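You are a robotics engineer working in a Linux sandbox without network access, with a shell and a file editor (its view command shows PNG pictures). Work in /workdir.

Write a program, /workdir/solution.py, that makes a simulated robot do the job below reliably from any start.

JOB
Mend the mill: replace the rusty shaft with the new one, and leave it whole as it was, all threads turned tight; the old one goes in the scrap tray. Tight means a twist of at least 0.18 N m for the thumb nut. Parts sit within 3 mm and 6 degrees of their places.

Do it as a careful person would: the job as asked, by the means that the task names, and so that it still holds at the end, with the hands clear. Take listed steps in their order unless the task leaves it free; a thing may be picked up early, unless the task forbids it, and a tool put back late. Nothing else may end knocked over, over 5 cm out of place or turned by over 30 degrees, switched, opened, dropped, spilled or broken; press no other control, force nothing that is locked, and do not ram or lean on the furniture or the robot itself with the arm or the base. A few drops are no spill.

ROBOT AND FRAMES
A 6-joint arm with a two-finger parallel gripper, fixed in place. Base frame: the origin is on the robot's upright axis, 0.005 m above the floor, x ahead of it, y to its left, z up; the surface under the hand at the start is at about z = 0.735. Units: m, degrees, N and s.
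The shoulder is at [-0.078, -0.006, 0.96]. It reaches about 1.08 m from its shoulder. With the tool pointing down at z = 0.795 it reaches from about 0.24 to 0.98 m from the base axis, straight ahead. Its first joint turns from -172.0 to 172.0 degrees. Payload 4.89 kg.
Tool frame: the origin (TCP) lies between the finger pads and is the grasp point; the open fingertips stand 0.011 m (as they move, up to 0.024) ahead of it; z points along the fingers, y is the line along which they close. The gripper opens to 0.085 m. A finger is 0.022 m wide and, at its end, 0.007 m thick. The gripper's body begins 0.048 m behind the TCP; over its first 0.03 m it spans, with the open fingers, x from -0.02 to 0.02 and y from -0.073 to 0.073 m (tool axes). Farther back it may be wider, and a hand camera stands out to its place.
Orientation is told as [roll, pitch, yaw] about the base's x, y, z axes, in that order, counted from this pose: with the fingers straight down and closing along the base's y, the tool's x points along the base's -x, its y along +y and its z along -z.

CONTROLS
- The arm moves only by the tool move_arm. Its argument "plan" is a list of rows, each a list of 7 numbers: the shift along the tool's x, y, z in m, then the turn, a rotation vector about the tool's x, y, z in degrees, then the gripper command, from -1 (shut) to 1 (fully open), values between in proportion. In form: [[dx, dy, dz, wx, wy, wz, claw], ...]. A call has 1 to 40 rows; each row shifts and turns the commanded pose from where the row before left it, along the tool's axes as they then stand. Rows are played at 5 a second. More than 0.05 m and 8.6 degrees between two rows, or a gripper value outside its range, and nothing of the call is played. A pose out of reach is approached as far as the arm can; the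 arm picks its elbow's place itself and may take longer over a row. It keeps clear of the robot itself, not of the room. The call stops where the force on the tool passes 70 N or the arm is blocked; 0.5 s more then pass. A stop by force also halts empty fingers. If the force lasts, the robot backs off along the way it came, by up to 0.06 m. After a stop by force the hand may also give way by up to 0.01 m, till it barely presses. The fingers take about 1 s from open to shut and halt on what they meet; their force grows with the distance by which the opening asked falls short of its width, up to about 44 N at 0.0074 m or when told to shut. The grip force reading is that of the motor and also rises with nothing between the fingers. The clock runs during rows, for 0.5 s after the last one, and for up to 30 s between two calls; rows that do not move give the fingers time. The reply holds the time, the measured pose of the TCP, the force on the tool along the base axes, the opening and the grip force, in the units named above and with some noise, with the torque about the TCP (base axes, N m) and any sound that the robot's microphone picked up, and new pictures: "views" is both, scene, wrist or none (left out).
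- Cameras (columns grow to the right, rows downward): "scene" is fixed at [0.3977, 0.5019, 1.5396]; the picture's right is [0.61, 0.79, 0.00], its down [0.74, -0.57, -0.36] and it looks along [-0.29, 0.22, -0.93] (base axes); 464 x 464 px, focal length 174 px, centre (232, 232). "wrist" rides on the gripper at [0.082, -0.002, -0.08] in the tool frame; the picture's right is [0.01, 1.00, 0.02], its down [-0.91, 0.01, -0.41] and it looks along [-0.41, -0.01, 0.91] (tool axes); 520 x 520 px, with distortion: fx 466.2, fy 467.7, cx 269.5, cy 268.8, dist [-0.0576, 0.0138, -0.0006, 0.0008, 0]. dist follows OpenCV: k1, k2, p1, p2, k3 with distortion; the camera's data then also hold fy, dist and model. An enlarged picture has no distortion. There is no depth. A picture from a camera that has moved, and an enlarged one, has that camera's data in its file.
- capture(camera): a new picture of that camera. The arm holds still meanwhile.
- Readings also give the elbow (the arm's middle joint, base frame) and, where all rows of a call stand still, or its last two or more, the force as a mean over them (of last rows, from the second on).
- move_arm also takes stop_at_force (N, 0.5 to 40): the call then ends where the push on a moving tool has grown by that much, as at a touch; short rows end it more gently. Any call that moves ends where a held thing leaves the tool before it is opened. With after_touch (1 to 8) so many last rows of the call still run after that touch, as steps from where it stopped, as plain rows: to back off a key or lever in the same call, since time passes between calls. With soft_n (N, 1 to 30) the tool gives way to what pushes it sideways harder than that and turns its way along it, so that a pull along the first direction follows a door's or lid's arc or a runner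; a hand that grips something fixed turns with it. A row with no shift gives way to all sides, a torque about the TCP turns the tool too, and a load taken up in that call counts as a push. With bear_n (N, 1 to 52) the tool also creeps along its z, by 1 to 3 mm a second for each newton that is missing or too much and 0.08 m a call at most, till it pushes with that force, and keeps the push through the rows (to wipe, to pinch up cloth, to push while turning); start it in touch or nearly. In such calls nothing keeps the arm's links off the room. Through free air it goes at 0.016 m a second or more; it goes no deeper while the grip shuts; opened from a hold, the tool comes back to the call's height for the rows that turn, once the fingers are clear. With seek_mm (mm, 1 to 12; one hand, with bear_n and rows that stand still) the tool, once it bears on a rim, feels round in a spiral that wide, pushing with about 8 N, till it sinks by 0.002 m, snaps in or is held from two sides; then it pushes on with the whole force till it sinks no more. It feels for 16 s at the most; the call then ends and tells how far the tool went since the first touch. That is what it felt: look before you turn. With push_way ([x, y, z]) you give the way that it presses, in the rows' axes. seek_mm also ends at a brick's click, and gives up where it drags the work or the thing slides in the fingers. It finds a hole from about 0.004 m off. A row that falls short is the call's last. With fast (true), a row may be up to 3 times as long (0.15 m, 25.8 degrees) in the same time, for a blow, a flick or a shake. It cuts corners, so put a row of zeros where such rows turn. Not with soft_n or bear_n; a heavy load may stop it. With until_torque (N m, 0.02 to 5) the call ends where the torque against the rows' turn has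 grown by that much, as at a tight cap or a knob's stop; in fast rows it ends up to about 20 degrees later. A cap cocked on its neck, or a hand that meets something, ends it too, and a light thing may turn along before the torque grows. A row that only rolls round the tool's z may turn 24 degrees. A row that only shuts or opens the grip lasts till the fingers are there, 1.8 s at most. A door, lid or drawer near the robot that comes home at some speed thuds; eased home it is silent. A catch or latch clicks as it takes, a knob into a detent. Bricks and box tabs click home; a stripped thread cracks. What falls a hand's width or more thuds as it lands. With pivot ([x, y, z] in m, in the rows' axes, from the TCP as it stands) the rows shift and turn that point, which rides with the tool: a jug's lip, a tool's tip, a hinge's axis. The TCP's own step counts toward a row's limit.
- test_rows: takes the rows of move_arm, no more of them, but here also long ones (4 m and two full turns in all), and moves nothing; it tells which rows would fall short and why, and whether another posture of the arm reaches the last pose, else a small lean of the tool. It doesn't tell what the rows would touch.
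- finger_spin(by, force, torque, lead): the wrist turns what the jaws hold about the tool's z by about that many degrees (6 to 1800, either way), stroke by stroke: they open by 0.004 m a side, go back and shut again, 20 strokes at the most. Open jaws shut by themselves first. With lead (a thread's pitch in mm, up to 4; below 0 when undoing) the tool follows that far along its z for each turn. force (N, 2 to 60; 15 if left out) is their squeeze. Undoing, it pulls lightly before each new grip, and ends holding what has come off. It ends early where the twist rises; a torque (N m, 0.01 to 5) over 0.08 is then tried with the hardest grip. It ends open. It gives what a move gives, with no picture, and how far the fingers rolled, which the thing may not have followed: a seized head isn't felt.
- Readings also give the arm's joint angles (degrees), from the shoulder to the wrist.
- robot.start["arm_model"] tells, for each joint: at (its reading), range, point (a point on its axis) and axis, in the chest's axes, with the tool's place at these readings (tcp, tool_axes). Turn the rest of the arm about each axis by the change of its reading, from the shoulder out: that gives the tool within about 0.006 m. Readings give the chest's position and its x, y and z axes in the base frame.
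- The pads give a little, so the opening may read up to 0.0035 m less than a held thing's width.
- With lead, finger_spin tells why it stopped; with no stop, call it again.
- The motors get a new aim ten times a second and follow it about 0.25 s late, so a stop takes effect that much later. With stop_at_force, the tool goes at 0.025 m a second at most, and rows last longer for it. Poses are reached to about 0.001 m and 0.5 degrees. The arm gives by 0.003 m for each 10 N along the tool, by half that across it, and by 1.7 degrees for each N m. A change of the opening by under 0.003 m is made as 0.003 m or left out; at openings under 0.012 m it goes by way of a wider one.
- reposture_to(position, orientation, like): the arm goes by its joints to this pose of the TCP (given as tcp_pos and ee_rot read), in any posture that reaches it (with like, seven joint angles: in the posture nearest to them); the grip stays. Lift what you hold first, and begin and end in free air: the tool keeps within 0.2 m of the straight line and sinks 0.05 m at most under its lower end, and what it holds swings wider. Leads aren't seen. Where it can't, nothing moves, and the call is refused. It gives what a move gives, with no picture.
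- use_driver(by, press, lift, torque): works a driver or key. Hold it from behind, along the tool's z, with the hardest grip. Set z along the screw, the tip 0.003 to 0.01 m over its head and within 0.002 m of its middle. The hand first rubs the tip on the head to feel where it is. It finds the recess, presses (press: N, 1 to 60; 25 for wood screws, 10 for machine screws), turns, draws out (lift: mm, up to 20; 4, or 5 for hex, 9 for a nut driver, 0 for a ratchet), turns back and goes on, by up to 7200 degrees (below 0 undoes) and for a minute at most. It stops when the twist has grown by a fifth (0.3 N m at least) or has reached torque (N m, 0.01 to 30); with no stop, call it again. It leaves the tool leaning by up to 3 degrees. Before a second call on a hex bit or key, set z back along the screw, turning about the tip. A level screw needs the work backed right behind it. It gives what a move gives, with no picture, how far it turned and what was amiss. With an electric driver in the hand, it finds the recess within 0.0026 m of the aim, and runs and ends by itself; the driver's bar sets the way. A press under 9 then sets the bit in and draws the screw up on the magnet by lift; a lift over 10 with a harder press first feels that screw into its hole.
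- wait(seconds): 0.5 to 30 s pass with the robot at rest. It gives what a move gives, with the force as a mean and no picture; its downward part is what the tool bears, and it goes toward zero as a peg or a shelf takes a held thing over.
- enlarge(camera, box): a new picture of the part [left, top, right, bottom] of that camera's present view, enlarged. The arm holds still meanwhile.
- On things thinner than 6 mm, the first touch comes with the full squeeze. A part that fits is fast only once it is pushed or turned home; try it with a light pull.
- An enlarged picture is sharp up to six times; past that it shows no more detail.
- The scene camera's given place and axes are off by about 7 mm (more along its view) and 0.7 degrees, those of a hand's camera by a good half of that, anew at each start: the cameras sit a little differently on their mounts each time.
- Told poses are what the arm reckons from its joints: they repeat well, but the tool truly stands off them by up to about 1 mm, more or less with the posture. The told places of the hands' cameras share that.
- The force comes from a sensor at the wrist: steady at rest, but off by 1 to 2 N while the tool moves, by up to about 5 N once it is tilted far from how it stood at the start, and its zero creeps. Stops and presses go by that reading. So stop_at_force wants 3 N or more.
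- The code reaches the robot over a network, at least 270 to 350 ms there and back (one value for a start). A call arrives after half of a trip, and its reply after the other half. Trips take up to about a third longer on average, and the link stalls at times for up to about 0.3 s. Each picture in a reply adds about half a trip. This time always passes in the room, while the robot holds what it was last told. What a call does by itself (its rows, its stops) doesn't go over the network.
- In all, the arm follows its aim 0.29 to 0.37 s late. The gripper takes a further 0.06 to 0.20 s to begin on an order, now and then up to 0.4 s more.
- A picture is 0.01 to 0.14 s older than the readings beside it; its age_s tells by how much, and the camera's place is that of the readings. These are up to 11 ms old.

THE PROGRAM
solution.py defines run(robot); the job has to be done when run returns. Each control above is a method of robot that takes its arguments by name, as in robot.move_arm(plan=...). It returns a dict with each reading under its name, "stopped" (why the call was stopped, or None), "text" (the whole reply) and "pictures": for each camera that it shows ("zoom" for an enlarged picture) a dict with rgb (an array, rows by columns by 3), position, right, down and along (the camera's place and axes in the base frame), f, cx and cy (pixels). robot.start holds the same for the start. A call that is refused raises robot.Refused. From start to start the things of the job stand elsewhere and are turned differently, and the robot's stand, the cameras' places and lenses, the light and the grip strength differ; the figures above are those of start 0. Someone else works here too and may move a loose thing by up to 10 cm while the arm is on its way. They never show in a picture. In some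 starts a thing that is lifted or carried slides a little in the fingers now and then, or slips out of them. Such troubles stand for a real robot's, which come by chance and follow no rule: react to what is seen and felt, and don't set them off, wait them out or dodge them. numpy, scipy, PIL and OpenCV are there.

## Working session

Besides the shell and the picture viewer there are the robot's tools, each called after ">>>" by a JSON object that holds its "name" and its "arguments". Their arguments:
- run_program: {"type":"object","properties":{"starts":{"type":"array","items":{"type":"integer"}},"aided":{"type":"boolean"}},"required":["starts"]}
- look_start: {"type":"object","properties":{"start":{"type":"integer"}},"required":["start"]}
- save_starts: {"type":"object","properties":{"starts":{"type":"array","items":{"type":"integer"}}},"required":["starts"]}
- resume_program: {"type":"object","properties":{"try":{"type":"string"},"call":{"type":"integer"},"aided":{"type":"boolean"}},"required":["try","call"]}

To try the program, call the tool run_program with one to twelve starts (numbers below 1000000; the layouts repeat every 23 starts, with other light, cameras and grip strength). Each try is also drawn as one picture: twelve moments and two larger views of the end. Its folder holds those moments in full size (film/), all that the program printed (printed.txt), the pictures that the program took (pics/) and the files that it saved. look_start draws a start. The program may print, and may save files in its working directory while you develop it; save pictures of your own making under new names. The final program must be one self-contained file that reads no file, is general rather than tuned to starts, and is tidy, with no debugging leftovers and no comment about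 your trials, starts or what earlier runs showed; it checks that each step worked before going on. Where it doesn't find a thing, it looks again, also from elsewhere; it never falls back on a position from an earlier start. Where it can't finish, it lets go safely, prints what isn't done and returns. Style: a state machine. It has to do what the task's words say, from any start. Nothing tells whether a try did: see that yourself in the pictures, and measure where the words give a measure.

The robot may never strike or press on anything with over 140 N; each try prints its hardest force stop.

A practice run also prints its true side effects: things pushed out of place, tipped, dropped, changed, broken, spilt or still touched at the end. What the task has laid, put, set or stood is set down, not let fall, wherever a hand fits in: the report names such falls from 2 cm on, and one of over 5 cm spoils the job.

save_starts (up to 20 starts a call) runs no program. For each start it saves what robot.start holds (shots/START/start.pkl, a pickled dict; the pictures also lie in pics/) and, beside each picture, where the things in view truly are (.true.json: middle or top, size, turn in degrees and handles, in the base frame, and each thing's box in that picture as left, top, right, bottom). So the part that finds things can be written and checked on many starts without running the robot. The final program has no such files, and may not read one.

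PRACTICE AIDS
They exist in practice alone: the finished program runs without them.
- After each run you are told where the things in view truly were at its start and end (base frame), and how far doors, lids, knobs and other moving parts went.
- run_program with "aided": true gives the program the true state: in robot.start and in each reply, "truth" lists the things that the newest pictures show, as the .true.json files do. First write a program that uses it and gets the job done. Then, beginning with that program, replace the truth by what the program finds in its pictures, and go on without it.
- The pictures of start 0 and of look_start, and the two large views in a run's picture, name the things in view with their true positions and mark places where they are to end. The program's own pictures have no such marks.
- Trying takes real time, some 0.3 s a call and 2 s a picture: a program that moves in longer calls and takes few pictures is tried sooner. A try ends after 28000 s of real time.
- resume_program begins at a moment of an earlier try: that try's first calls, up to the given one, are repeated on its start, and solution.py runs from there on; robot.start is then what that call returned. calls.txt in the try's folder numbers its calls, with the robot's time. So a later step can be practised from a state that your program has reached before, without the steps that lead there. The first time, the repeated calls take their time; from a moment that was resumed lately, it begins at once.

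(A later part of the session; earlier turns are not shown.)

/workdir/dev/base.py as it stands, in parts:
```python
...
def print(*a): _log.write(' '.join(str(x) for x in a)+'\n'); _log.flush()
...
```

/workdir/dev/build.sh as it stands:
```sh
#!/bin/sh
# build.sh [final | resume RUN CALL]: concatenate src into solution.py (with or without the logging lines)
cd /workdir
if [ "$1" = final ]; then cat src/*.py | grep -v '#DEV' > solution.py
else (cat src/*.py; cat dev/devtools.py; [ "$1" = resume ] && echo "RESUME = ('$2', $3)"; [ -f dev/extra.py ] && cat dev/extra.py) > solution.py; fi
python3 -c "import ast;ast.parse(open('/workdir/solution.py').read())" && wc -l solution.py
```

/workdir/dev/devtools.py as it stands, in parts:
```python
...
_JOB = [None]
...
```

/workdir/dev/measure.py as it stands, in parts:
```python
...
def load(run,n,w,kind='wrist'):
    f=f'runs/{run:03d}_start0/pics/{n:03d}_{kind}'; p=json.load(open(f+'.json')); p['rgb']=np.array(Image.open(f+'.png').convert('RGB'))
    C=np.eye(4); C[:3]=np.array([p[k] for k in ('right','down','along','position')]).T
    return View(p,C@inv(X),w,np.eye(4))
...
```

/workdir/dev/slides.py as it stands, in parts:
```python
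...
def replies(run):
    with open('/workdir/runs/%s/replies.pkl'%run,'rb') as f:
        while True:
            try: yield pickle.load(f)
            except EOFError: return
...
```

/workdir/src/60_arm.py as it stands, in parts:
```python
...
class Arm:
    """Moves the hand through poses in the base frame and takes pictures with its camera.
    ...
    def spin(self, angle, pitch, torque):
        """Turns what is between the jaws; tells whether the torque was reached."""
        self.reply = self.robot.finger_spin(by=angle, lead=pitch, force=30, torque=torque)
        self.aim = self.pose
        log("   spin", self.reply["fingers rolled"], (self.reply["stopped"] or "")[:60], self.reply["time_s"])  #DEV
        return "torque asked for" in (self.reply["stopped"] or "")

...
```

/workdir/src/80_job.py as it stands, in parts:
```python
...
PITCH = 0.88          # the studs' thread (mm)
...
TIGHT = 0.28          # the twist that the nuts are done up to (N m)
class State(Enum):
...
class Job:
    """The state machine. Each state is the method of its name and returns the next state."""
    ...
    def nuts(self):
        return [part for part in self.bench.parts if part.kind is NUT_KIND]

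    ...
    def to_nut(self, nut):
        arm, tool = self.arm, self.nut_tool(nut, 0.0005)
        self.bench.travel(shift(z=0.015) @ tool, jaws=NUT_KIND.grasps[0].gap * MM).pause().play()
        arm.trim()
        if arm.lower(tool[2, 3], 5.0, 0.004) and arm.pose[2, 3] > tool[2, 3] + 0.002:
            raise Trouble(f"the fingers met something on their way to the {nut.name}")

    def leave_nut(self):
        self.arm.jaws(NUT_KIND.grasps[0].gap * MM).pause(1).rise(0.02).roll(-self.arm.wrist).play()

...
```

>>> {"name": "run_program", "arguments": {"starts": [2300,4601,6902,9203,11504,13805,16106,18407,20708,23009,25310,27611], "aided": true}}

```text
start 2300: the program ran to its end; ended at 1228 s after 361 calls; force stops 0; side effects: none; picture: runs/031_start2300/film.png
truly, at the start (base frame, m): new shaft middle [0.465, 0.733, 0.794], turned -84.0 degrees; brass hopper middle [0.242, 0.732, 0.848], turned -38.0 degrees; bridge bar middle [0.242, 0.732, 0.876], turned -38.0 degrees; mill crank middle [0.273, 0.708, 0.92], turned -38.0 degrees; thumb nut middle [0.198, 0.766, 0.887], turned 176.0 degrees; rusty shaft middle [0.242, 0.732, 0.856], turned -38.0 degrees; scrap tray top [0.47, 0.51, 0.738], turned -23.0 degrees; scrap tray middle [0.47, 0.51, 0.753], turned -23.0 degrees
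truly, at the end (base frame, m): new shaft middle [0.243, 0.732, 0.856], turned -127.0 degrees; ring burr middle [0.242, 0.731, 0.82], turned -39.0 degrees; brass hopper middle [0.242, 0.732, 0.848], turned -39.0 degrees; bridge bar middle [0.242, 0.731, 0.875], turned -38.0 degrees; spacer collar middle [0.243, 0.732, 0.89], turned -39.0 degrees; mill crank middle [0.273, 0.708, 0.92], turned -37.0 degrees; thumb nut middle [0.198, 0.766, 0.887], turned 48.0 degrees; thumb nut middle [0.286, 0.698, 0.887], turned -22.0 degrees; rusty shaft middle [0.469, 0.508, 0.751], turned -112.0 degrees; scrap tray top [0.47, 0.51, 0.738], turned -23.0 degrees; scrap tray middle [0.47, 0.51, 0.753], turned -23.0 degrees; wooden block middle [0.41, 0.674, 0.769], turned -33.0 degrees
The mill is mended and the rusty shaft lies in the scrap tray.

start 4601: the program ran to its end; ended at 1172 s after 338 calls; force stops 0; side effects: mill nut was turned back after it was tightened; picture: runs/031_start4601/film.png
truly, at the start (base frame, m): new shaft middle [0.766, 0.22, 0.793], turned 170.0 degrees; ring burr middle [0.688, 0.238, 0.82], turned -94.0 degrees; brass hopper middle [0.688, 0.238, 0.848], turned -94.0 degrees; bridge bar middle [0.688, 0.237, 0.876], turned -94.0 degrees; spacer collar middle [0.688, 0.237, 0.891], turned -94.0 degrees; mill crank middle [0.686, 0.198, 0.922], turned -94.0 degrees; thumb nut middle [0.692, 0.294, 0.889], turned -138.0 degrees; rusty shaft middle [0.688, 0.237, 0.857], turned -94.0 degrees; scrap tray top [0.617, -0.073, 0.736], turned -77.0 degrees
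truly, at the end (base frame, m): new shaft middle [0.688, 0.237, 0.857], turned 176.0 degrees; ring burr middle [0.688, 0.238, 0.82], turned -94.0 degrees; brass hopper middle [0.688, 0.237, 0.848], turned -94.0 degrees; bridge bar middle [0.689, 0.237, 0.876], turned -94.0 degrees; spacer collar middle [0.688, 0.237, 0.891], turned -94.0 degrees; mill crank middle [0.686, 0.198, 0.922], turned -94.0 degrees; thumb nut middle [0.692, 0.294, 0.888], turned 9.0 degrees; thumb nut middle [0.684, 0.181, 0.888], turned -54.0 degrees; rusty shaft middle [0.617, -0.073, 0.749], turned -167.0 degrees; scrap tray top [0.617, -0.073, 0.736], turned -77.0 degrees; scrap tray middle [0.617, -0.073, 0.751], turned -77.0 degrees; wooden block middle [0.752, 0.05, 0.748], turned -112.0 degrees
The mill is mended and the rusty shaft lies in the scrap tray.

start 6902: the program ran to its end; ended at 1314 s after 383 calls; force stops 0; side effects: none; picture: runs/031_start6902/film.png
truly, at the start (base frame, m): new shaft middle [0.435, 0.634, 0.805], turned -66.0 degrees; brass hopper middle [0.339, 0.707, 0.858], turned -44.0 degrees; bridge bar middle [0.339, 0.707, 0.885], turned -44.0 degrees; mill crank middle [0.366, 0.681, 0.928], turned -44.0 degrees; scrap tray top [0.561, 0.429, 0.751], turned -43.0 degrees; scrap tray middle [0.561, 0.429, 0.766], turned -43.0 degrees
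truly, at the end (base frame, m): new shaft middle [0.339, 0.707, 0.866], turned -135.0 degrees; ring burr middle [0.339, 0.707, 0.831], turned -45.0 degrees; brass hopper middle [0.339, 0.707, 0.858], turned -45.0 degrees; bridge bar middle [0.339, 0.707, 0.885], turned -45.0 degrees; spacer collar middle [0.339, 0.707, 0.899], turned -45.0 degrees; mill crank middle [0.366, 0.681, 0.929], turned -45.0 degrees; thumb nut middle [0.301, 0.745, 0.896], turned -93.0 degrees; thumb nut middle [0.378, 0.669, 0.896], turned 35.0 degrees; rusty shaft middle [0.562, 0.428, 0.764], turned -133.0 degrees; scrap tray top [0.561, 0.429, 0.751], turned -43.0 degrees; scrap tray middle [0.561, 0.429, 0.766], turned -43.0 degrees; wooden block middle [0.565, 0.646, 0.762], turned -29.0 degrees
seat: the part left the fingers
The mill is mended and the rusty shaft lies in the scrap tray.

start 9203: the program ran to its end; ended at 1294 s after 393 calls; force stops 0; side effects: none; picture: runs/031_start9203/film.png
truly, at the start (base frame, m): new shaft middle [0.645, 0.617, 0.795], turned -150.0 degrees; brass hopper middle [0.391, 0.717, 0.848], turned -38.0 degrees; bridge bar middle [0.392, 0.717, 0.876], turned -38.0 degrees; mill crank middle [0.422, 0.693, 0.92], turned -38.0 degrees; scrap tray top [0.622, 0.458, 0.74], turned -30.0 degrees; scrap tray middle [0.622, 0.458, 0.753], turned -30.0 degrees
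truly, at the end (base frame, m): new shaft middle [0.392, 0.717, 0.857], turned -128.0 degrees; ring burr middle [0.392, 0.717, 0.821], turned -38.0 degrees; brass hopper middle [0.392, 0.717, 0.848], turned -39.0 degrees; bridge bar middle [0.392, 0.717, 0.876], turned -38.0 degrees; spacer collar middle [0.392, 0.716, 0.89], turned -38.0 degrees; mill crank middle [0.421, 0.693, 0.92], turned -38.0 degrees; thumb nut middle [0.348, 0.75, 0.887], turned -92.0 degrees; thumb nut middle [0.435, 0.683, 0.887], turned -165.0 degrees; rusty shaft middle [0.622, 0.458, 0.753], turned -119.0 degrees; scrap tray top [0.622, 0.458, 0.74], turned -30.0 degrees; scrap tray middle [0.622, 0.458, 0.753], turned -30.0 degrees; wooden block middle [0.541, 0.684, 0.771], turned 48.0 degrees
The mill is mended and the rusty shaft lies in the scrap tray.

start 11504: the program ran to its end; ended at 1350 s after 402 calls; force stops 0; side effects: none; picture: runs/031_start11504/film.png
truly, at the start (base frame, m): new shaft middle [0.442, 0.497, 0.805], turned 130.0 degrees; ring burr middle [0.452, 0.616, 0.832], turned -49.0 degrees; brass hopper middle [0.452, 0.616, 0.859], turned -49.0 degrees; bridge bar middle [0.452, 0.616, 0.886], turned -49.0 degrees; spacer collar middle [0.452, 0.616, 0.9], turned -49.0 degrees; mill crank middle [0.476, 0.587, 0.93], turned -49.0 degrees; thumb nut middle [0.416, 0.658, 0.897], turned -49.0 degrees; thumb nut middle [0.487, 0.574, 0.898], turned 64.0 degrees; rusty shaft middle [0.452, 0.616, 0.867], turned -49.0 degrees; scrap tray top [0.612, 0.347, 0.75], turned -31.0 degrees
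truly, at the end (base frame, m): new shaft middle [0.452, 0.616, 0.867], turned 130.0 degrees; ring burr middle [0.451, 0.616, 0.832], turned -50.0 degrees; brass hopper middle [0.451, 0.616, 0.859], turned -50.0 degrees; bridge bar middle [0.452, 0.616, 0.886], turned -49.0 degrees; spacer collar middle [0.452, 0.616, 0.9], turned -50.0 degrees; mill crank middle [0.476, 0.587, 0.93], turned -50.0 degrees; thumb nut middle [0.416, 0.658, 0.897], turned 160.0 degrees; thumb nut middle [0.487, 0.574, 0.897], turned -32.0 degrees; rusty shaft middle [0.61, 0.346, 0.763], turned -121.0 degrees; scrap tray top [0.612, 0.347, 0.75], turned -31.0 degrees; scrap tray middle [0.612, 0.347, 0.764], turned -31.0 degrees; wooden block middle [0.681, 0.476, 0.761], turned -26.0 degrees
The mill is mended and the rusty shaft lies in the scrap tray.

start 13805: the program ran to its end; ended at 1327 s after 389 calls; force stops 0; side effects: none; picture: runs/031_start13805/film.png
truly, at the start (base frame, m): new shaft middle [0.399, 0.606, 0.795], turned -53.0 degrees; brass hopper middle [0.268, 0.738, 0.85], turned -42.0 degrees; bridge bar middle [0.268, 0.738, 0.879], turned -42.0 degrees; mill crank middle [0.297, 0.712, 0.925], turned -42.0 degrees; scrap tray top [0.49, 0.472, 0.738], turned -23.0 degrees; scrap tray middle [0.49, 0.472, 0.753], turned -23.0 degrees
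truly, at the end (base frame, m): new shaft middle [0.268, 0.738, 0.859], turned -42.0 degrees; ring burr middle [0.267, 0.738, 0.822], turned -41.0 degrees; brass hopper middle [0.267, 0.738, 0.85], turned -42.0 degrees; bridge bar middle [0.268, 0.738, 0.879], turned -42.0 degrees; spacer collar middle [0.269, 0.737, 0.893], turned -42.0 degrees; mill crank middle [0.298, 0.712, 0.925], turned -42.0 degrees; thumb nut middle [0.225, 0.776, 0.89], turned 14.0 degrees; thumb nut middle [0.31, 0.7, 0.89], turned 113.0 degrees; rusty shaft middle [0.493, 0.47, 0.751], turned -114.0 degrees; scrap tray top [0.49, 0.472, 0.738], turned -23.0 degrees; scrap tray middle [0.49, 0.472, 0.753], turned -23.0 degrees
The mill is mended and the rusty shaft lies in the scrap tray.

start 16106: the program ran to its end; ended at 1304 s after 388 calls; force stops 0; side effects: none; picture: runs/031_start16106/film.png
truly, at the start (base frame, m): new shaft middle [0.595, 0.492, 0.789], turned 126.0 degrees; brass hopper middle [0.416, 0.572, 0.841], turned -49.0 degrees; bridge bar middle [0.416, 0.572, 0.868], turned -49.0 degrees; mill crank middle [0.441, 0.544, 0.912], turned -49.0 degrees; scrap tray top [0.612, 0.292, 0.734], turned -49.0 degrees
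truly, at the end (base frame, m): new shaft middle [0.417, 0.572, 0.85], turned 131.0 degrees; ring burr middle [0.415, 0.572, 0.815], turned -50.0 degrees; brass hopper middle [0.415, 0.573, 0.841], turned -51.0 degrees; bridge bar middle [0.417, 0.573, 0.868], turned -49.0 degrees; spacer collar middle [0.417, 0.572, 0.882], turned -50.0 degrees; mill crank middle [0.441, 0.544, 0.912], turned -49.0 degrees; thumb nut middle [0.38, 0.613, 0.879], turned 58.0 degrees; thumb nut middle [0.451, 0.532, 0.879], turned 100.0 degrees; rusty shaft middle [0.613, 0.292, 0.747], turned -139.0 degrees; scrap tray top [0.612, 0.292, 0.734], turned -49.0 degrees; scrap tray middle [0.612, 0.292, 0.748], turned -49.0 degrees; wooden block middle [0.528, 0.487, 0.745], turned -56.0 degrees
seat: the part left the fingers
The mill is mended and the rusty shaft lies in the scrap tray.

start 18407: the program ran to its end; ended at 1583 s after 454 calls; force stops 0; side effects: none; picture: runs/031_start18407/film.png
truly, at the start (base frame, m): new shaft middle [0.556, 0.577, 0.808], turned -158.0 degrees; ring burr middle [0.481, 0.671, 0.835], turned -48.0 degrees; brass hopper middle [0.481, 0.671, 0.863], turned -48.0 degrees; bridge bar middle [0.481, 0.671, 0.891], turned -48.0 degrees; mill crank middle [0.507, 0.642, 0.936], turned -48.0 degrees; thumb nut middle [0.519, 0.63, 0.904], turned -142.0 degrees; scrap tray top [0.676, 0.387, 0.752], turned -51.0 degrees; grounds box middle [0.471, 0.662, 0.783], turned -48.0 degrees; scrap tray middle [0.676, 0.387, 0.765], turned -51.0 degrees; wooden block middle [0.723, 0.541, 0.763], turned -23.0 degrees
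truly, at the end (base frame, m): new shaft middle [0.482, 0.671, 0.871], turned -139.0 degrees; ring burr middle [0.481, 0.671, 0.835], turned -48.0 degrees; brass hopper middle [0.481, 0.671, 0.863], turned -49.0 degrees; bridge bar middle [0.481, 0.671, 0.891], turned -48.0 degrees; spacer collar middle [0.481, 0.671, 0.905], turned -47.0 degrees; mill crank middle [0.507, 0.642, 0.936], turned -49.0 degrees; thumb nut middle [0.443, 0.713, 0.902], turned -165.0 degrees; thumb nut middle [0.519, 0.63, 0.902], turned -43.0 degrees; rusty shaft middle [0.675, 0.385, 0.764], turned -141.0 degrees; scrap tray top [0.676, 0.387, 0.752], turned -51.0 degrees; scrap tray middle [0.676, 0.387, 0.765], turned -51.0 degrees; wooden block middle [0.723, 0.541, 0.763], turned -23.0 degrees
park: the part left the fingers
seat: the part left the fingers
seat: the part left the fingers
The mill is mended and the rusty shaft lies in the scrap tray.

start 20708: the program ran to its end; ended at 1318 s after 395 calls; force stops 0; side effects: none; picture: runs/031_start20708/film.png
truly, at the start (base frame, m): new shaft middle [0.369, 0.56, 0.793], turned 52.0 degrees; brass hopper middle [0.381, 0.741, 0.848], turned -42.0 degrees; bridge bar middle [0.381, 0.74, 0.876], turned -42.0 degrees; mill crank middle [0.41, 0.714, 0.922], turned -42.0 degrees; scrap tray top [0.584, 0.474, 0.737], turned -50.0 degrees; scrap tray middle [0.584, 0.474, 0.752], turned -50.0 degrees; wooden block middle [0.446, 0.585, 0.748], turned -43.0 degrees
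truly, at the end (base frame, m): new shaft middle [0.381, 0.74, 0.857], turned 49.0 degrees; ring burr middle [0.38, 0.74, 0.82], turned -41.0 degrees; brass hopper middle [0.38, 0.74, 0.848], turned -42.0 degrees; bridge bar middle [0.381, 0.74, 0.876], turned -41.0 degrees; spacer collar middle [0.381, 0.74, 0.891], turned -42.0 degrees; mill crank middle [0.411, 0.715, 0.922], turned -41.0 degrees; thumb nut middle [0.338, 0.778, 0.888], turned 81.0 degrees; thumb nut middle [0.423, 0.703, 0.888], turned 66.0 degrees; rusty shaft middle [0.584, 0.474, 0.75], turned 40.0 degrees; scrap tray top [0.584, 0.474, 0.737], turned -50.0 degrees; scrap tray middle [0.584, 0.474, 0.752], turned -50.0 degrees; wooden block middle [0.446, 0.585, 0.748], turned -43.0 degrees
seat: the part left the fingers
The mill is mended and the rusty shaft lies in the scrap tray.

start 23009: the program ran to its end; ended at 1287 s after 387 calls; force stops 0; side effects: none; picture: runs/031_start23009/film.png
truly, at the start (base frame, m): new shaft middle [0.429, 0.627, 0.8], turned -117.0 degrees; brass hopper middle [0.35, 0.762, 0.856], turned -44.0 degrees; bridge bar middle [0.35, 0.762, 0.884], turned -44.0 degrees; mill crank middle [0.378, 0.734, 0.93], turned -44.0 degrees; scrap tray top [0.582, 0.49, 0.744], turned -52.0 degrees; scrap tray middle [0.582, 0.49, 0.759], turned -52.0 degrees; wooden block middle [0.512, 0.675, 0.755], turned -58.0 degrees; grounds box middle [0.34, 0.752, 0.775], turned -44.0 degrees
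truly, at the end (base frame, m): new shaft middle [0.35, 0.762, 0.865], turned -134.0 degrees; ring burr middle [0.349, 0.763, 0.828], turned -44.0 degrees; brass hopper middle [0.349, 0.762, 0.856], turned -44.0 degrees; bridge bar middle [0.35, 0.762, 0.884], turned -44.0 degrees; spacer collar middle [0.351, 0.761, 0.899], turned -44.0 degrees; mill crank middle [0.378, 0.734, 0.93], turned -44.0 degrees; thumb nut middle [0.309, 0.802, 0.896], turned 43.0 degrees; thumb nut middle [0.39, 0.722, 0.896], turned -130.0 degrees; rusty shaft middle [0.581, 0.49, 0.757], turned 38.0 degrees; scrap tray top [0.582, 0.49, 0.744], turned -52.0 degrees; scrap tray middle [0.582, 0.49, 0.759], turned -52.0 degrees; wooden block middle [0.512, 0.675, 0.755], turned -58.0 degrees
The mill is mended and the rusty shaft lies in the scrap tray.

start 25310: the program ran to its end; ended at 1470 s after 431 calls; force stops 0; side effects: none; picture: runs/031_start25310/film.png
truly, at the start (base frame, m): new shaft middle [0.598, 0.655, 0.791], turned 29.0 degrees; ring burr middle [0.382, 0.662, 0.817], turned -40.0 degrees; brass hopper middle [0.382, 0.662, 0.843], turned -40.0 degrees; bridge bar middle [0.382, 0.662, 0.87], turned -40.0 degrees; spacer collar middle [0.382, 0.662, 0.884], turned -40.0 degrees; mill crank middle [0.41, 0.639, 0.913], turned -40.0 degrees; thumb nut middle [0.341, 0.696, 0.88], turned -40.0 degrees; thumb nut middle [0.423, 0.627, 0.882], turned 119.0 degrees; rusty shaft middle [0.382, 0.662, 0.852], turned -40.0 degrees; scrap tray top [0.613, 0.396, 0.737], turned -25.0 degrees; grounds box middle [0.374, 0.652, 0.767], turned -40.0 degrees
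truly, at the end (base frame, m): new shaft middle [0.382, 0.662, 0.851], turned 49.0 degrees; ring burr middle [0.382, 0.662, 0.816], turned -42.0 degrees; brass hopper middle [0.382, 0.662, 0.843], turned -50.0 degrees; bridge bar middle [0.382, 0.662, 0.87], turned -40.0 degrees; spacer collar middle [0.382, 0.662, 0.883], turned -39.0 degrees; mill crank middle [0.41, 0.638, 0.913], turned -41.0 degrees; thumb nut middle [0.341, 0.696, 0.88], turned 98.0 degrees; thumb nut middle [0.423, 0.627, 0.88], turned 39.0 degrees; rusty shaft middle [0.611, 0.395, 0.75], turned -115.0 degrees; scrap tray top [0.613, 0.396, 0.737], turned -25.0 degrees; scrap tray middle [0.613, 0.396, 0.752], turned -25.0 degrees; wooden block middle [0.551, 0.576, 0.748], turned -22.0 degrees
lift: the fingers missed the hopper
seat: the part left the fingers
The mill is mended and the rusty shaft lies in the scrap tray.

start 27611: the program ran to its end; ended at 1206 s after 353 calls; force stops 0; side effects: none; picture: runs/031_start27611/film.png
truly, at the start (base frame, m): new shaft middle [0.38, 0.747, 0.8], turned -108.0 degrees; ring burr middle [0.376, 0.621, 0.826], turned -51.0 degrees; brass hopper middle [0.376, 0.621, 0.852], turned -51.0 degrees; bridge bar middle [0.376, 0.621, 0.879], turned -51.0 degrees; mill crank middle [0.399, 0.591, 0.923], turned -51.0 degrees; thumb nut middle [0.342, 0.663, 0.891], turned 35.0 degrees; thumb nut middle [0.41, 0.579, 0.892], turned -125.0 degrees; scrap tray top [0.53, 0.342, 0.746], turned -41.0 degrees
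truly, at the end (base frame, m): new shaft middle [0.377, 0.621, 0.86], turned -142.0 degrees; ring burr middle [0.376, 0.62, 0.826], turned -52.0 degrees; brass hopper middle [0.376, 0.621, 0.852], turned -51.0 degrees; bridge bar middle [0.377, 0.621, 0.879], turned -52.0 degrees; spacer collar middle [0.377, 0.621, 0.893], turned -50.0 degrees; mill crank middle [0.4, 0.592, 0.922], turned -52.0 degrees; thumb nut middle [0.342, 0.663, 0.89], turned -74.0 degrees; thumb nut middle [0.41, 0.579, 0.89], turned 102.0 degrees; rusty shaft middle [0.531, 0.342, 0.758], turned -131.0 degrees; scrap tray top [0.53, 0.342, 0.746], turned -41.0 degrees; scrap tray middle [0.53, 0.342, 0.76], turned -41.0 degrees; wooden block middle [0.511, 0.539, 0.756], turned -59.0 degrees
The mill is mended and the rusty shaft lies in the scrap tray.
```

```bash
cd /workdir; cat dev/calls.py dev/track.py; grep -n "SCREW\|TIGHTEN\|pull\|run \|snug\|spin\|gap \|CAUGHT\|stop:\|SOUND" runs/031_start4601/log.txt | cut -c1-190
```

```text
# calls.py RUN first last
import sys; sys.dont_write_bytecode=True
a=sys.argv[1:]; sys.argv=['x']; exec(open('/workdir/dev/slides.py').read())
for i,r in enumerate(replies(a[0])):
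    if int(a[1])<=i<=int(a[2]):
        n,k=r['_call']; print(i,r.get('time_s'),n[:6],len(k.get('plan',[])),{x:y for x,y in k.items() if x not in('plan','views')},r.get('tcp_pos'),r.get('ee_rot'),'F',r.get('wrist_force'),'T',r.get('torque'),r.get('gripper_width'),(r.get('stopped') or '')[:50])
# track.py RUN name [from]: how a thing's true pose changes over the run
exec(open('/workdir/dev/lib.py').read())
R=load_replies(sys.argv[1]); last={}
for i,r in enumerate(R):
    for t in r.get('truth') or []:
        if sys.argv[2] in t['name'] and 'centre' in t and i>=int((sys.argv+[0])[3]) and r['pictures']:
            key=(tuple(t['centre']),t['yaw'],t['tilt'])
            if key not in last: print(i,r.get('time_s'),t['name'],*key,'tcp',r.get('tcp_pos'),r.get('gripper_width'))
            last[key]=1
54:UNSCREW right nut t 163.8 call 39
55:   pull 3.8 0.4 -0.31 err -0.4
75:UNSCREW left nut t 243.8 call 63
76:   pull 0 8.4 0.17 err 0.2
77:   pull 3.9 0.7 -0.31 err -0.4
276:SCREW left nut t 736.4 call 216
277:   run False [-0.05, -0.09, 0.05] [-0.3, 0.0, -0.1] 0.9122
278:   run False [-0.05, -0.15, 0.06] [-0.5, -0.2, -0.4] 0.9115
279:   run False [-0.06, -0.09, 0.06] [-0.3, 0.0, -0.6] 0.9107
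280:   run False [-0.01, -0.15, 0.05] [-0.8, 0.1, -0.4] 0.9097
281:   run False [-0.02, -0.08, 0.07] [-0.2, 0.0, -0.5] 0.9088
282:   pull 0 10.3 -0.38 err -0.5
301:   CAUGHT 9.9
302:   stop: stopped in row 3: it sank and bears again, or is held from two sides; the commanded pose i [0.6853, 0.1821, 0.9139] [-0.1, 1.0, 0.1]
305:SCREW right nut t 847.8 call 249
306:   run False [-0.02, -0.13, 0.04] [-0.6, 0.1, -0.3] 0.9128
307:   run False [-0.07, -0.11, 0.06] [-0.6, 0.3, -0.5] 0.9118
308:   run False [-0.07, -0.11, 0.05] [-0.6, 0.5, -0.4] 0.9109
309:   run False [-0.09, -0.13, 0.06] [-0.7, 0.6, -0.4] 0.91
310:   run False [-0.06, -0.1, 0.03] [-0.5, 0.5, -0.6] 0.9092
311:   pull 0 10.9 -0.45 err -0.1
313:TIGHTEN right nut t 911.8 call 266
314:   gap left nut -0.9
316:   gap right nut -0.7
318:   stop: stopped in row 6: the torque grew by the amount asked; the commanded pose is now the measu [0.6849, 0.1821, 0.91] [0.6, 2.0, -0.7]
319:   snug right nut True 72 [-0.07, -0.1, -0.07] [0.6, 2.0, -0.7]
321:   spin 51 the twist at the wrist rose to the torque asked for 958.6
322:   spin 0 the twist at the wrist rose to the torque asked for 979.4
323:   spin 18 the twist at the wrist rose to the torque asked for 1002
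324:   spin 0 the twist at the wrist rose to the torque asked for 1022
```

```bash
cd /workdir && python3 dev/calls.py 031_start4601 213 300 | cut -c1-210; python3 dev/track.py 031_start4601 nut 200 | cut -c1-140
```

```text
213 729.7 move_a 4 {'stop_at_force': 8} [0.6924, 0.2955, 0.938] [-0.2, -0.1, -3.6] F [-0.5, 0.3, -0.6] T [-0.03, -0.07, 0.02] 0.0252 
214 731.1 move_a 2 {} [0.6925, 0.2955, 0.9382] [-0.2, -0.1, -3.6] F [-0.5, 0.3, -0.5] T [-0.03, -0.09, 0.02] 0.0252 
215 733.0 move_a 3 {} [0.6927, 0.2956, 0.931] [-0.2, -0.1, -3.6] F [-0.6, 0.3, -0.5] T [-0.04, -0.1, 0.03] 0.0252 
216 736.4 move_a 11 {'stop_at_force': 4.0} [0.6921, 0.2957, 0.9135] [-0.2, -0.1, -3.6] F [-0.4, 0.6, 0.3] T [-0.06, -0.05, 0.03] 0.0252 stopped in row 11: the force on the tool changed b
217 738.4 move_a 4 {} [0.6922, 0.2955, 0.9145] [-0.2, -0.1, -3.6] F [-0.4, 0.4, -0.5] T [-0.05, -0.08, 0.02] 0.0353 
218 741.9 move_a 8 {} [0.6921, 0.2958, 0.9145] [0.0, 0.1, 88.8] F [-2.2, 0.4, 0.1] T [-0.04, -0.03, 0.05] 0.0245 
219 744.5 move_a 7 {} [0.6923, 0.2951, 0.9141] [0.1, 0.1, -61.5] F [-2.2, -2.6, 2.7] T [-0.05, -0.13, 0.05] 0.0245 
220 749.8 move_a 15 {} [0.6926, 0.2954, 0.913] [0.2, 0.1, 179.4] F [-0.6, -2.0, -0.1] T [-0.09, -0.09, 0.04] 0.0252 
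221 753.6 move_a 14 {'until_torque': 0.11} [0.6926, 0.2957, 0.9122] [-0.1, 0.2, -150.6] F [-0.3, 0.0, -0.1] T [-0.05, -0.09, 0.05] 0.0252 
222 759.5 move_a 18 {} [0.6927, 0.2956, 0.9124] [0.2, 0.0, 178.7] F [-0.7, -0.7, 0.2] T [-0.03, -0.11, 0.02] 0.0252 
223 763.7 move_a 14 {'until_torque': 0.11} [0.6925, 0.2957, 0.9115] [0.0, 0.2, -151.1] F [-0.5, -0.2, -0.4] T [-0.05, -0.15, 0.06] 0.0252 
224 769.4 move_a 18 {} [0.6925, 0.2956, 0.9116] [0.2, 0.0, 179.0] F [-0.6, -0.5, 0.0] T [-0.05, -0.1, 0.03] 0.0245 
225 773.3 move_a 14 {'until_torque': 0.11} [0.6924, 0.2957, 0.9107] [-0.2, 0.0, -151.2] F [-0.3, 0.0, -0.6] T [-0.06, -0.09, 0.06] 0.0245 
226 779.2 move_a 18 {} [0.6922, 0.2956, 0.9105] [0.1, 0.1, 178.9] F [-0.5, 0.1, 0.0] T [-0.06, -0.1, 0.03] 0.0248 
227 783.0 move_a 14 {'until_torque': 0.11} [0.6924, 0.2955, 0.9097] [-0.1, 0.0, -150.9] F [-0.8, 0.1, -0.4] T [-0.01, -0.15, 0.05] 0.0245 
228 789.0 move_a 18 {} [0.6924, 0.2955, 0.9097] [0.1, 0.1, 179.2] F [-0.5, -0.9, -0.2] T [-0.04, -0.11, 0.03] 0.0252 
229 792.8 move_a 14 {'until_torque': 0.11} [0.6922, 0.2955, 0.9088] [0.0, 0.0, -150.8] F [-0.2, 0.0, -0.5] T [-0.02, -0.08, 0.07] 0.0252 
230 794.4 move_a 3 {} [0.6922, 0.2955, 0.9088] [0.0, 0.1, -150.9] F [-0.3, 0.3, -0.4] T [-0.05, -0.09, 0.03] 0.0252 
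231 796.9 move_a 7 {} [0.6922, 0.2955, 0.9088] [0.2, 0.0, -150.9] F [-1.1, 0.4, -11.4] T [-0.16, -0.15, 0.01] 0.0252 
232 798.1 move_a 1 {} [0.6922, 0.2956, 0.9088] [0.2, 0.0, -150.9] F [-2.0, 0.1, -0.6] T [-0.13, -0.12, 0.01] 0.0252 
233 801.2 move_a 10 {} [0.6929, 0.2957, 0.9294] [0.0, 0.1, 13.7] F [-0.6, 0.3, -0.5] T [-0.04, -0.12, 0.01] 0.0349 
234 806.7 move_a 18 {} [0.4949, 0.0442, 0.9596] [0.1, 1.9, -22.8] F [-0.4, 0.6, -0.5] T [-0.06, -0.06, 0.03] 0.0853 
235 810.7 move_a 14 {} [0.4905, 0.0016, 0.9611] [-0.2, -9.8, 37.1] F [-0.9, 0.4, -0.3] T [-0.05, -0.14, 0.0] 0.0853 
236 817.1 move_a 16 {} [0.5248, 0.059, 0.8055] [-0.1, -0.1, 4.4] F [-0.7, 0.6, -0.1] T [-0.08, -0.13, 0.03] 0.0349 
237 818.9 move_a 3 {} [0.5247, 0.0592, 0.7934] [-0.1, -0.1, 4.4] F [-0.6, 0.1, -0.1] T [-0.01, -0.12, 0.04] 0.0349 
238 821.9 move_a 10 {'stop_at_force': 5} [0.525, 0.0591, 0.7601] [-0.1, -0.1, 4.4] F [-0.6, 0.1, -0.3] T [-0.01, -0.11, 0.0] 0.0349 
239 823.9 move_a 3 {} [0.525, 0.0591, 0.7602] [-0.1, -0.1, 4.4] F [-0.6, 0.3, 0.0] T [-0.04, -0.11, 0.01] 0.0252 
240 825.7 move_a 3 {'stop_at_force': 15} [0.5247, 0.0591, 0.7723] [-0.1, -0.1, 4.4] F [-0.6, 0.5, -1.2] T [-0.05, -0.1, 0.01] 0.0248 
241 827.1 move_a 2 {} [0.5247, 0.0591, 0.7724] [-0.1, -0.1, 4.4] F [-0.7, 0.2, -1.2] T [-0.02, -0.13, 0.01] 0.0248 
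242 832.0 move_a 18 {} [0.6855, 0.1824, 0.9467] [0.2, 0.0, -3.6] F [-0.7, 0.0, -1.1] T [0.01, -0.13, 0.03] 0.0248 
243 834.2 move_a 4 {'stop_at_force': 8} [0.6855, 0.1823, 0.9391] [0.2, 0.0, -3.6] F [-0.4, 0.6, -0.3] T [-0.06, -0.08, 0.02] 0.0248 
244 835.6 move_a 2 {} [0.6855, 0.1824, 0.9392] [0.2, 0.0, -3.6] F [-0.4, 0.6, -0.3] T [-0.08, -0.08, 0.03] 0.0248 
245 837.5 move_a 3 {} [0.6857, 0.1826, 0.9319] [0.2, 0.0, -3.6] F [-0.5, 0.4, -0.4] T [-0.04, -0.09, 0.04] 0.0248 
246 839.8 move_a 11 {'stop_at_force': 4.0} [0.6857, 0.1823, 0.9244] [0.2, 0.0, -3.6] F [-0.9, 0.4, -0.9] T [-0.04, -0.14, 0.01] 0.0248 stopped in row 7: the force on the tool changed by
247 844.7 move_a 3 {'bear_n': 6, 'seek_mm': 3} [0.6853, 0.1821, 0.9139] [0.3, -0.4, -3.6] F [-0.1, 1.0, 0.1] T [-0.11, -0.12, 0.04] 0.0248 stopped in row 3: it sank and bears again, or is h
248 846.1 move_a 2 {} [0.6853, 0.182, 0.9159] [0.3, -0.4, -3.6] F [-0.6, 0.5, -0.9] T [-0.07, -0.09, 0.03] 0.0248 
249 847.8 move_a 3 {'stop_at_force': 4.0} [0.6854, 0.1821, 0.9138] [0.3, -0.4, -3.6] F [-0.6, 0.2, 0.2] T [-0.02, -0.12, 0.02] 0.0248 stopped in row 3: the force on the tool changed by
250 850.1 move_a 4 {} [0.6844, 0.1825, 0.914] [-0.1, 0.3, -3.6] F [-0.6, 0.5, -0.2] T [-0.06, -0.11, 0.02] 0.0356 
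251 853.4 move_a 8 {} [0.6848, 0.1824, 0.914] [0.1, 0.1, 79.4] F [-0.1, 0.4, -0.3] T [-0.03, -0.04, 0.02] 0.0248 
252 855.9 move_a 7 {} [0.6848, 0.182, 0.9136] [-0.1, 0.2, -71.0] F [-0.8, -0.1, -0.4] T [-0.02, -0.08, 0.04] 0.0245 
253 861.0 move_a 15 {} [0.6849, 0.1822, 0.9137] [0.1, 0.1, 169.4] F [-0.5, 1.6, 0.4] T [-0.01, -0.14, 0.05] 0.0252 
254 864.9 move_a 14 {'until_torque': 0.11} [0.6851, 0.1821, 0.9128] [0.1, 0.1, -160.3] F [-0.6, 0.1, -0.3] T [-0.02, -0.13, 0.04] 0.0252 
255 870.6 move_a 18 {} [0.685, 0.182, 0.9128] [0.0, 0.0, 169.1] F [-0.6, 0.5, -0.2] T [-0.08, -0.1, 0.05] 0.0245 
256 874.5 move_a 14 {'until_torque': 0.11} [0.6846, 0.1823, 0.9118] [0.0, 0.0, -160.7] F [-0.6, 0.3, -0.5] T [-0.07, -0.11, 0.06] 0.0245 
257 880.0 move_a 18 {} [0.6846, 0.1822, 0.9118] [0.0, 0.1, 169.3] F [-0.4, -0.5, 0.1] T [-0.04, -0.06, 0.01] 0.0245 
258 884.2 move_a 14 {'until_torque': 0.11} [0.6847, 0.1822, 0.9109] [0.0, 0.2, -160.6] F [-0.6, 0.5, -0.4] T [-0.07, -0.11, 0.05] 0.0245 
259 889.9 move_a 18 {} [0.6848, 0.1822, 0.9109] [0.1, 0.0, 169.2] F [-0.8, 0.0, -0.3] T [-0.09, -0.11, 0.04] 0.0252 
260 893.7 move_a 14 {'until_torque': 0.11} [0.6847, 0.1822, 0.91] [0.1, 0.1, -160.5] F [-0.7, 0.6, -0.4] T [-0.09, -0.13, 0.06] 0.0252 
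261 899.8 move_a 18 {} [0.6847, 0.1821, 0.91] [0.0, 0.0, 169.3] F [-1.0, -0.2, -0.4] T [-0.08, -0.13, 0.03] 0.0252 
262 903.6 move_a 14 {'until_torque': 0.11} [0.6846, 0.1822, 0.9092] [0.0, 0.0, -160.9] F [-0.5, 0.5, -0.6] T [-0.06, -0.1, 0.03] 0.0252 
263 905.2 move_a 3 {} [0.6846, 0.1822, 0.9092] [0.0, 0.0, -161.0] F [-0.7, 0.6, -0.6] T [-0.09, -0.13, 0.01] 0.0252 
264 907.4 move_a 6 {} [0.6846, 0.1822, 0.9092] [0.1, 0.0, -161.0] F [-1.3, 0.3, -12.2] T [-0.07, -0.17, 0.01] 0.0252 
265 908.6 move_a 1 {} [0.6846, 0.1822, 0.9092] [0.1, 0.0, -161.0] F [-2.4, 0.4, -0.6] T [-0.09, -0.09, 0.0] 0.0252 
266 911.8 move_a 10 {} [0.6849, 0.1824, 0.9295] [0.0, 0.0, 4.4] F [-0.6, 0.8, -0.9] T [-0.1, -0.12, 0.02] 0.0353 
267 915.9 move_a 12 {} [0.6596, 0.2601, 0.9845] [-0.1, -30.0, 25.0] F [-0.8, -0.2, -0.6] T [0.07, -0.14, 0.02] 0.0853 
268 None enlarg 0 {'camera': 'wrist', 'box': [155, 159, 363, 367]} None None F None T None None 
269 919.6 move_a 10 {} [0.6473, 0.1522, 0.9846] [-0.1, -30.1, 16.5] F [-0.7, 0.2, -0.9] T [0.02, -0.17, 0.01] 0.0853 
270 None enlarg 0 {'camera': 'wrist', 'box': [154, 158, 362, 366]} None None F None T None None 
271 924.9 move_a 12 {} [0.6852, 0.1818, 0.9246] [-0.2, 0.2, -3.8] F [-0.9, 0.7, -0.3] T [-0.09, -0.15, 0.03] 0.0353 
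272 926.7 move_a 4 {'stop_at_force': 5.0} [0.685, 0.1815, 0.9102] [-0.2, 0.2, -3.8] F [-0.9, 0.6, -0.7] T [-0.08, -0.16, 0.04] 0.0353 
273 930.2 move_a 8 {} [0.6847, 0.1817, 0.9104] [0.1, 0.1, 79.6] F [-1.6, 0.6, -0.4] T [-0.04, -0.1, 0.02] 0.0245 
274 932.0 move_a 7 {'until_torque': 0.11} [0.6849, 0.1821, 0.91] [0.1, 0.1, 7.1] F [0.6, 2.0, -0.7] T [-0.07, -0.1, -0.07] 0.0241 stopped in row 6: the torque grew by the amount as
275 934.2 move_a 4 {} [0.6847, 0.1821, 0.9304] [0.1, 0.1, 7.6] F [-0.7, 0.8, -1.0] T [-0.08, -0.12, 0.01] 0.0353 
276 937.5 move_a 11 {} [0.686, 0.2958, 0.9251] [0.2, 0.1, -0.8] F [-0.6, 0.4, -0.4] T [-0.04, -0.1, 0.03] 0.0353 
277 939.1 move_a 3 {} [0.6926, 0.2956, 0.9245] [0.2, 0.1, -3.5] F [-0.8, 0.4, -0.6] T [-0.03, -0.13, 0.03] 0.0353 
278 940.9 move_a 4 {'stop_at_force': 5.0} [0.6926, 0.2956, 0.91] [0.2, 0.1, -3.5] F [-0.5, 0.6, -0.3] T [-0.06, -0.1, 0.04] 0.0353 
279 958.6 finger 0 {'by': 100, 'lead': 0.88, 'force': 30, 'torque': 0.28} [0.692, 0.2955, 0.9099] [0.0, 0.0, -23.3] F [-0.9, 0.4, -0.3] T [-0.03, -0.14, 0.03] 0.0385 the twist at the wrist rose to the torque as
280 960.6 move_a 5 {} [0.6923, 0.2955, 0.9299] [0.0, -0.2, 13.6] F [-1.0, 0.7, -0.9] T [-0.08, -0.15, 0.0] 0.0353 
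281 963.8 move_a 11 {} [0.6843, 0.1819, 0.9245] [0.0, -0.1, -4.1] F [-0.7, 0.5, -0.2] T [-0.05, -0.12, 0.02] 0.0353 
282 965.6 move_a 4 {'stop_at_force': 5.0} [0.6844, 0.182, 0.91] [0.0, -0.1, -4.1] F [-0.6, 0.5, -0.3] T [-0.05, -0.1, 0.03] 0.0353 
283 979.4 finger 0 {'by': 100, 'lead': 0.88, 'force': 30, 'torque': 0.28} [0.6844, 0.1823, 0.9099] [0.1, -0.1, -5.0] F [-0.9, 0.4, -0.2] T [-0.05, -0.14, 0.03] 0.0385 the twist at the wrist rose to the torque a
284 981.2 move_a 4 {} [0.6846, 0.1822, 0.9301] [0.1, -0.3, 4.6] F [-0.8, 0.5, -0.9] T [-0.05, -0.14, 0.01] 0.0353 
285 984.4 move_a 11 {} [0.6922, 0.2956, 0.9249] [0.0, 0.1, -3.6] F [-0.7, 0.4, -0.2] T [-0.05, -0.11, 0.04] 0.0353 
286 986.2 move_a 4 {'stop_at_force': 5.0} [0.6922, 0.2954, 0.91] [0.0, 0.1, -3.6] F [-0.8, 0.3, -0.4] T [-0.01, -0.13, 0.02] 0.0353 
287 1001.5 finger 0 {'by': 100, 'lead': 0.88, 'force': 30, 'torque': 0.28} [0.6921, 0.2953, 0.9099] [0.0, 0.2, -27.0] F [-1.2, 0.5, -0.6] T [-0.06, -0.18, 0.03] 0.0385 the twist at the wrist rose to the torque 
288 1003.7 move_a 5 {} [0.6924, 0.2955, 0.9297] [0.1, 0.0, 14.1] F [-0.9, 0.6, -0.8] T [-0.07, -0.13, 0.01] 0.0353 
289 1007.0 move_a 11 {} [0.685, 0.182, 0.925] [-0.1, 0.0, -3.7] F [-0.8, 0.3, -0.3] T [-0.03, -0.13, 0.02] 0.0353 
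290 1008.8 move_a 4 {'stop_at_force': 5.0} [0.685, 0.1822, 0.9096] [-0.1, 0.0, -3.7] F [-0.8, 0.3, -0.5] T [-0.05, -0.13, 0.03] 0.0353 
291 1022.4 finger 0 {'by': 100, 'lead': 0.88, 'force': 30, 'torque': 0.28} [0.6849, 0.1823, 0.9095] [-0.1, 0.0, -5.5] F [-1.1, 0.6, -0.4] T [-0.06, -0.14, 0.04] 0.0382 the twist at the wrist rose to the torque 
292 1024.2 move_a 4 {} [0.6847, 0.1822, 0.9292] [0.0, -0.2, 4.4] F [-0.7, 0.3, -1.3] T [-0.03, -0.13, 0.01] 0.0353 
293 1028.7 move_a 13 {} [0.5172, 0.0868, 0.9609] [0.1, -10.0, -20.2] F [-0.9, 0.4, -0.8] T [-0.05, -0.17, 0.01] 0.0853 
294 1032.7 move_a 14 {} [0.5527, 0.0304, 0.9612] [-0.1, -9.9, 39.9] F [-1.3, 0.7, -0.7] T [-0.08, -0.21, -0.03] 0.0853 
295 1037.0 move_a 14 {} [0.6978, 0.2198, 0.9872] [0.0, -4.8, -14.0] F [-0.7, 0.4, -0.7] T [-0.05, -0.13, 0.01] 0.0853 
296 None enlarg 0 {'camera': 'wrist', 'box': [161, 167, 355, 361]} None None F None T None None 
297 1041.7 move_a 15 {} [0.7093, 0.2413, 0.9873] [-0.1, -4.9, 55.9] F [-0.7, 0.3, -0.2] T [-0.02, -0.13, 0.01] 0.0853 
298 None enlarg 0 {'camera': 'wrist', 'box': [160, 166, 354, 360]} None None F None T None None 
299 1048.9 move_a 19 {} [0.5846, 0.0895, 0.8063] [0.1, 0.0, -3.1] F [-0.9, 0.6, -0.3] T [-0.08, -0.15, 0.04] 0.0346 
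300 1050.7 move_a 3 {} [0.5846, 0.0895, 0.7944] [0.1, 0.0, -3.1] F [-0.6, 0.3, -0.2] T [-0.03, -0.09, 0.03] 0.0346 
203 696.7 thumb nut (0.569, 0.328, 0.74) 74.0 0 tcp [0.6889, 0.2385, 0.9431] 0.0385
209 720.1 thumb nut (0.568, 0.328, 0.74) 74.0 0 tcp [0.5686, 0.3294, 0.7598] 0.0252
211 723.3 thumb nut (0.568, 0.328, 0.752) 74.0 0 tcp [0.5685, 0.3295, 0.772] 0.0252
212 727.6 thumb nut (0.693, 0.294, 0.926) 56.0 1 tcp [0.6928, 0.2956, 0.9466] 0.0252
214 731.1 thumb nut (0.692, 0.294, 0.918) 56.0 0 tcp [0.6925, 0.2955, 0.9382] 0.0252
234 806.7 thumb nut (0.524, 0.058, 0.74) 12.0 0 tcp [0.4949, 0.0442, 0.9596] 0.0853
241 827.1 thumb nut (0.524, 0.058, 0.751) 12.0 0 tcp [0.5247, 0.0591, 0.7724] 0.0248
242 832.0 thumb nut (0.692, 0.294, 0.888) 57.0 0 tcp [0.6855, 0.1824, 0.9467] 0.0248
242 832.0 thumb nut (0.685, 0.182, 0.926) 4.0 0 tcp [0.6855, 0.1824, 0.9467] 0.0248
244 835.6 thumb nut (0.685, 0.182, 0.918) 4.0 0 tcp [0.6855, 0.1824, 0.9392] 0.0248
267 915.9 thumb nut (0.684, 0.181, 0.888) 4.0 0 tcp [0.6596, 0.2601, 0.9845] 0.0853
293 1028.7 thumb nut (0.684, 0.181, 0.888) -54.0 0 tcp [0.5172, 0.0868, 0.9609] 0.0853
295 1037.0 thumb nut (0.692, 0.294, 0.888) 9.0 0 tcp [0.6978, 0.2198, 0.9872] 0.0853
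```

```bash
cd /workdir && cat dev/slides.py | head -20; cat > dev/replay.sh <<'EOF'
#!/bin/sh
# replay.sh RUN FIRST LAST [extra.py]: solution.py repeats the recorded calls FIRST..LAST, then runs extra(robot, reply)
cd /workdir
cat > solution.py <<EOT
import pickle, numpy as np
def say(tag, r):
    print(tag, r.get('time_s'), r.get('tcp_pos'), r.get('ee_rot'), 'F', r.get('wrist_force'), 'T', r.get('torque'), r.get('gripper_width'), r.get('fingers rolled', ''), (r.get('stopped') or '')[:60],
          [(t['centre'], t['yaw'], t['tilt']) for t in (r.get('truth') or []) if 'nut' in t['name']] if r.get('pictures') else '')
def extra(robot, r): pass
def run(robot):
    r = robot.start
    with open('/workdir/runs/$1/replies.pkl', 'rb') as f:
        for i in range($3 + 1):
            old = pickle.load(f)
            if i >= $2:
                n, k = old['_call']; r = getattr(robot, n)(**k)
                if n == 'finger_spin' or 'until_torque' in k: say(i, r); say('   ', robot.capture(camera='wrist'))
    extra(robot, r)
EOT
[ -n "$4" ] && cat $4 >> solution.py
true
EOF
chmod +x dev/replay.sh; dev/replay.sh 031_start4601 267 292
```

```text
# slides.py RUN...: true slides of held things (tool frame) and moves of resting things
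exec(open('/workdir/dev/lib.py').read())
def replies(run):
    with open('/workdir/runs/%s/replies.pkl'%run,'rb') as f:
        while True:
            try: yield pickle.load(f)
            except EOFError: return
if __name__=='__main__':
  for run in [g.split('/')[-1] for a in sys.argv[1:] for g in sorted(glob.glob('/workdir/runs/'+a))]:
    print('==',run); held=None; rest={}
    for i,r in enumerate(replies(run)):
        if 'tcp_pos' not in r: continue
        if r.get('heard'): print('  heard',r['heard'],i,r['time_s'])
        if 'left the tool' in (r['stopped'] or ''): print('  LEFT',i,r['time_s'],held and (held[0],'since %.1f s'%(r['time_s']-held[3])),r['tcp_pos'])
        if r['grasp_force']<10 or r['gripper_width']<.001:
            if held: rest.pop(held[0],None)
            held=None
        if not r['pictures']: continue
        P=tool_pose(r); T=[t for t in r.get('truth') or [] if 'centre' in t]
        if r['grasp_force']>10 and T and r['gripper_width']>.001:
```

>>> {"name": "resume_program", "arguments": {"try": "031_start4601", "call": 266, "aided": true}}

```text
start 4601: the program ran to its end; ended at 1007 s after 31 calls; force stops 0; side effects: none; picture: runs/032_start4601/film.png
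truly, at the start (base frame, m): new shaft middle [0.766, 0.22, 0.793], turned 170.0 degrees; ring burr middle [0.688, 0.238, 0.82], turned -94.0 degrees; brass hopper middle [0.688, 0.238, 0.848], turned -94.0 degrees; bridge bar middle [0.688, 0.237, 0.876], turned -94.0 degrees; spacer collar middle [0.688, 0.237, 0.891], turned -94.0 degrees; mill crank middle [0.686, 0.198, 0.922], turned -94.0 degrees; thumb nut middle [0.692, 0.294, 0.889], turned -138.0 degrees; rusty shaft middle [0.688, 0.237, 0.857], turned -94.0 degrees; scrap tray top [0.617, -0.073, 0.736], turned -77.0 degrees
truly, at the end (base frame, m): new shaft middle [0.688, 0.237, 0.856], turned 166.0 degrees; ring burr middle [0.688, 0.238, 0.82], turned -94.0 degrees; brass hopper middle [0.688, 0.237, 0.848], turned -94.0 degrees; bridge bar middle [0.689, 0.237, 0.876], turned -94.0 degrees; spacer collar middle [0.583, 0.088, 0.743], turned -93.0 degrees; mill crank middle [0.539, 0.193, 0.755], turned -93.0 degrees; thumb nut middle [0.684, 0.181, 0.888], turned -72.0 degrees; rusty shaft middle [0.617, -0.073, 0.749], turned -167.0 degrees; scrap tray top [0.617, -0.073, 0.736], turned -77.0 degrees; grounds box middle [0.674, 0.239, 0.767], turned -94.0 degrees; wooden block middle [0.752, 0.05, 0.748], turned -112.0 degrees; scrap tray middle [0.617, -0.073, 0.751], turned -77.0 degrees
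274 931.9 [0.6844, 0.1822, 0.9097] [0.1, 0.1, 7.0] F [-0.3, 0.8, -0.6] T [-0.21, -0.16, -0.11] 0.0241  stopped in row 6: the torque grew by the amount asked; the c 
    None None None F None T None None   [([0.692, 0.294, 0.888], 57.0, 0), ([0.684, 0.181, 0.888], -64.0, 0)]
279 958.7 [0.6921, 0.2955, 0.909] [-0.1, -0.1, -21.9] F [-0.4, 0.3, -0.5] T [-0.02, -0.07, 0.02] 0.0371 50.0 the twist at the wrist rose to the torque asked for 
    None None None F None T None None   [([0.692, 0.294, 0.888], 14.0, 0), ([0.684, 0.181, 0.888], -64.0, 0)]
283 981.9 [0.6872, 0.1802, 0.9089] [-0.2, -0.1, -36.7] F [-0.9, 0.5, -0.4] T [-0.07, -0.14, 0.03] 0.0371 33.0 the twist at the wrist rose to the torque asked for 
    None None None F None T None None   [([0.692, 0.294, 0.888], 14.0, 0), ([0.684, 0.181, 0.888], -72.0, 0)]
287 992.3 [0.7537, 0.2725, 0.908] [-0.3, 0.0, -35.5] F [-0.8, 0.7, -0.2] T [-0.08, -0.14, 0.03] 0.0 0.0 the jaws are shut, and hold nothing 
    None None None F None T None None   [([0.692, 0.294, 0.888], 14.0, 0), ([0.684, 0.181, 0.888], -72.0, 0)]
291 1003.5 [0.7298, 0.1616, 0.9089] [-0.5, 0.0, -12.3] F [-1.1, 0.4, -0.2] T [-0.05, -0.17, 0.03] 0.0 0.0 the jaws are shut, and hold nothing 
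    None None None F None T None None   [([0.684, 0.181, 0.888], -72.0, 0)]
```

```bash
cd /workdir && ls runs/031_start4601/ck | tr '\n' ' ' | cut -c300-; cat > dev/extra.py <<'EOF'
def _say(self, tag):
    r = self.arm.reply; c = self.robot.capture(camera='wrist')
    print(tag, r['ee_rot'][2], 'F', r['wrist_force'], 'Tz', r['torque'][2], 'w', r['gripper_width'], r['grasp_force'], r.get('fingers rolled', ''), (r['stopped'] or '')[:45],
          [(t['centre'][1], t['yaw']) for t in c['truth'] if 'nut' in t['name']])
_spin = Arm.spin
def _spin2(arm, *a):
    out = _spin(arm, *a); _say(_JOB[0], 'spin'); return out
Arm.spin = _spin2
_tighten = Job.tighten
def _t2(self):
    _tighten(self)
    print(self.arm.reply['text'])
    for nut in self.nuts() * 3:
        self.to_nut(nut); _say(self, 'at'); self.arm.spin(100, PITCH, TIGHT); txt = self.arm.reply['text']; self.leave_nut()
    print(txt)
    return State.WITHDRAW
Job.tighten = _t2
EOF
dev/build.sh resume 031_start4601 266
```

```text
.pkl 174.pkl 177.pkl 183.pkl 189.pkl 192.pkl 195.pkl 203.pkl 205.pkl 208.pkl 211.pkl 216.pkl 233.pkl 235.pkl 238.pkl 241.pkl 249.pkl 266.pkl 292.pkl 298.pkl 301.pkl 304.pkl 310.pkl 316.pkl 319.pkl 322.pkl 329.pkl 332.pkl 337.pkl 
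2118 solution.py
```

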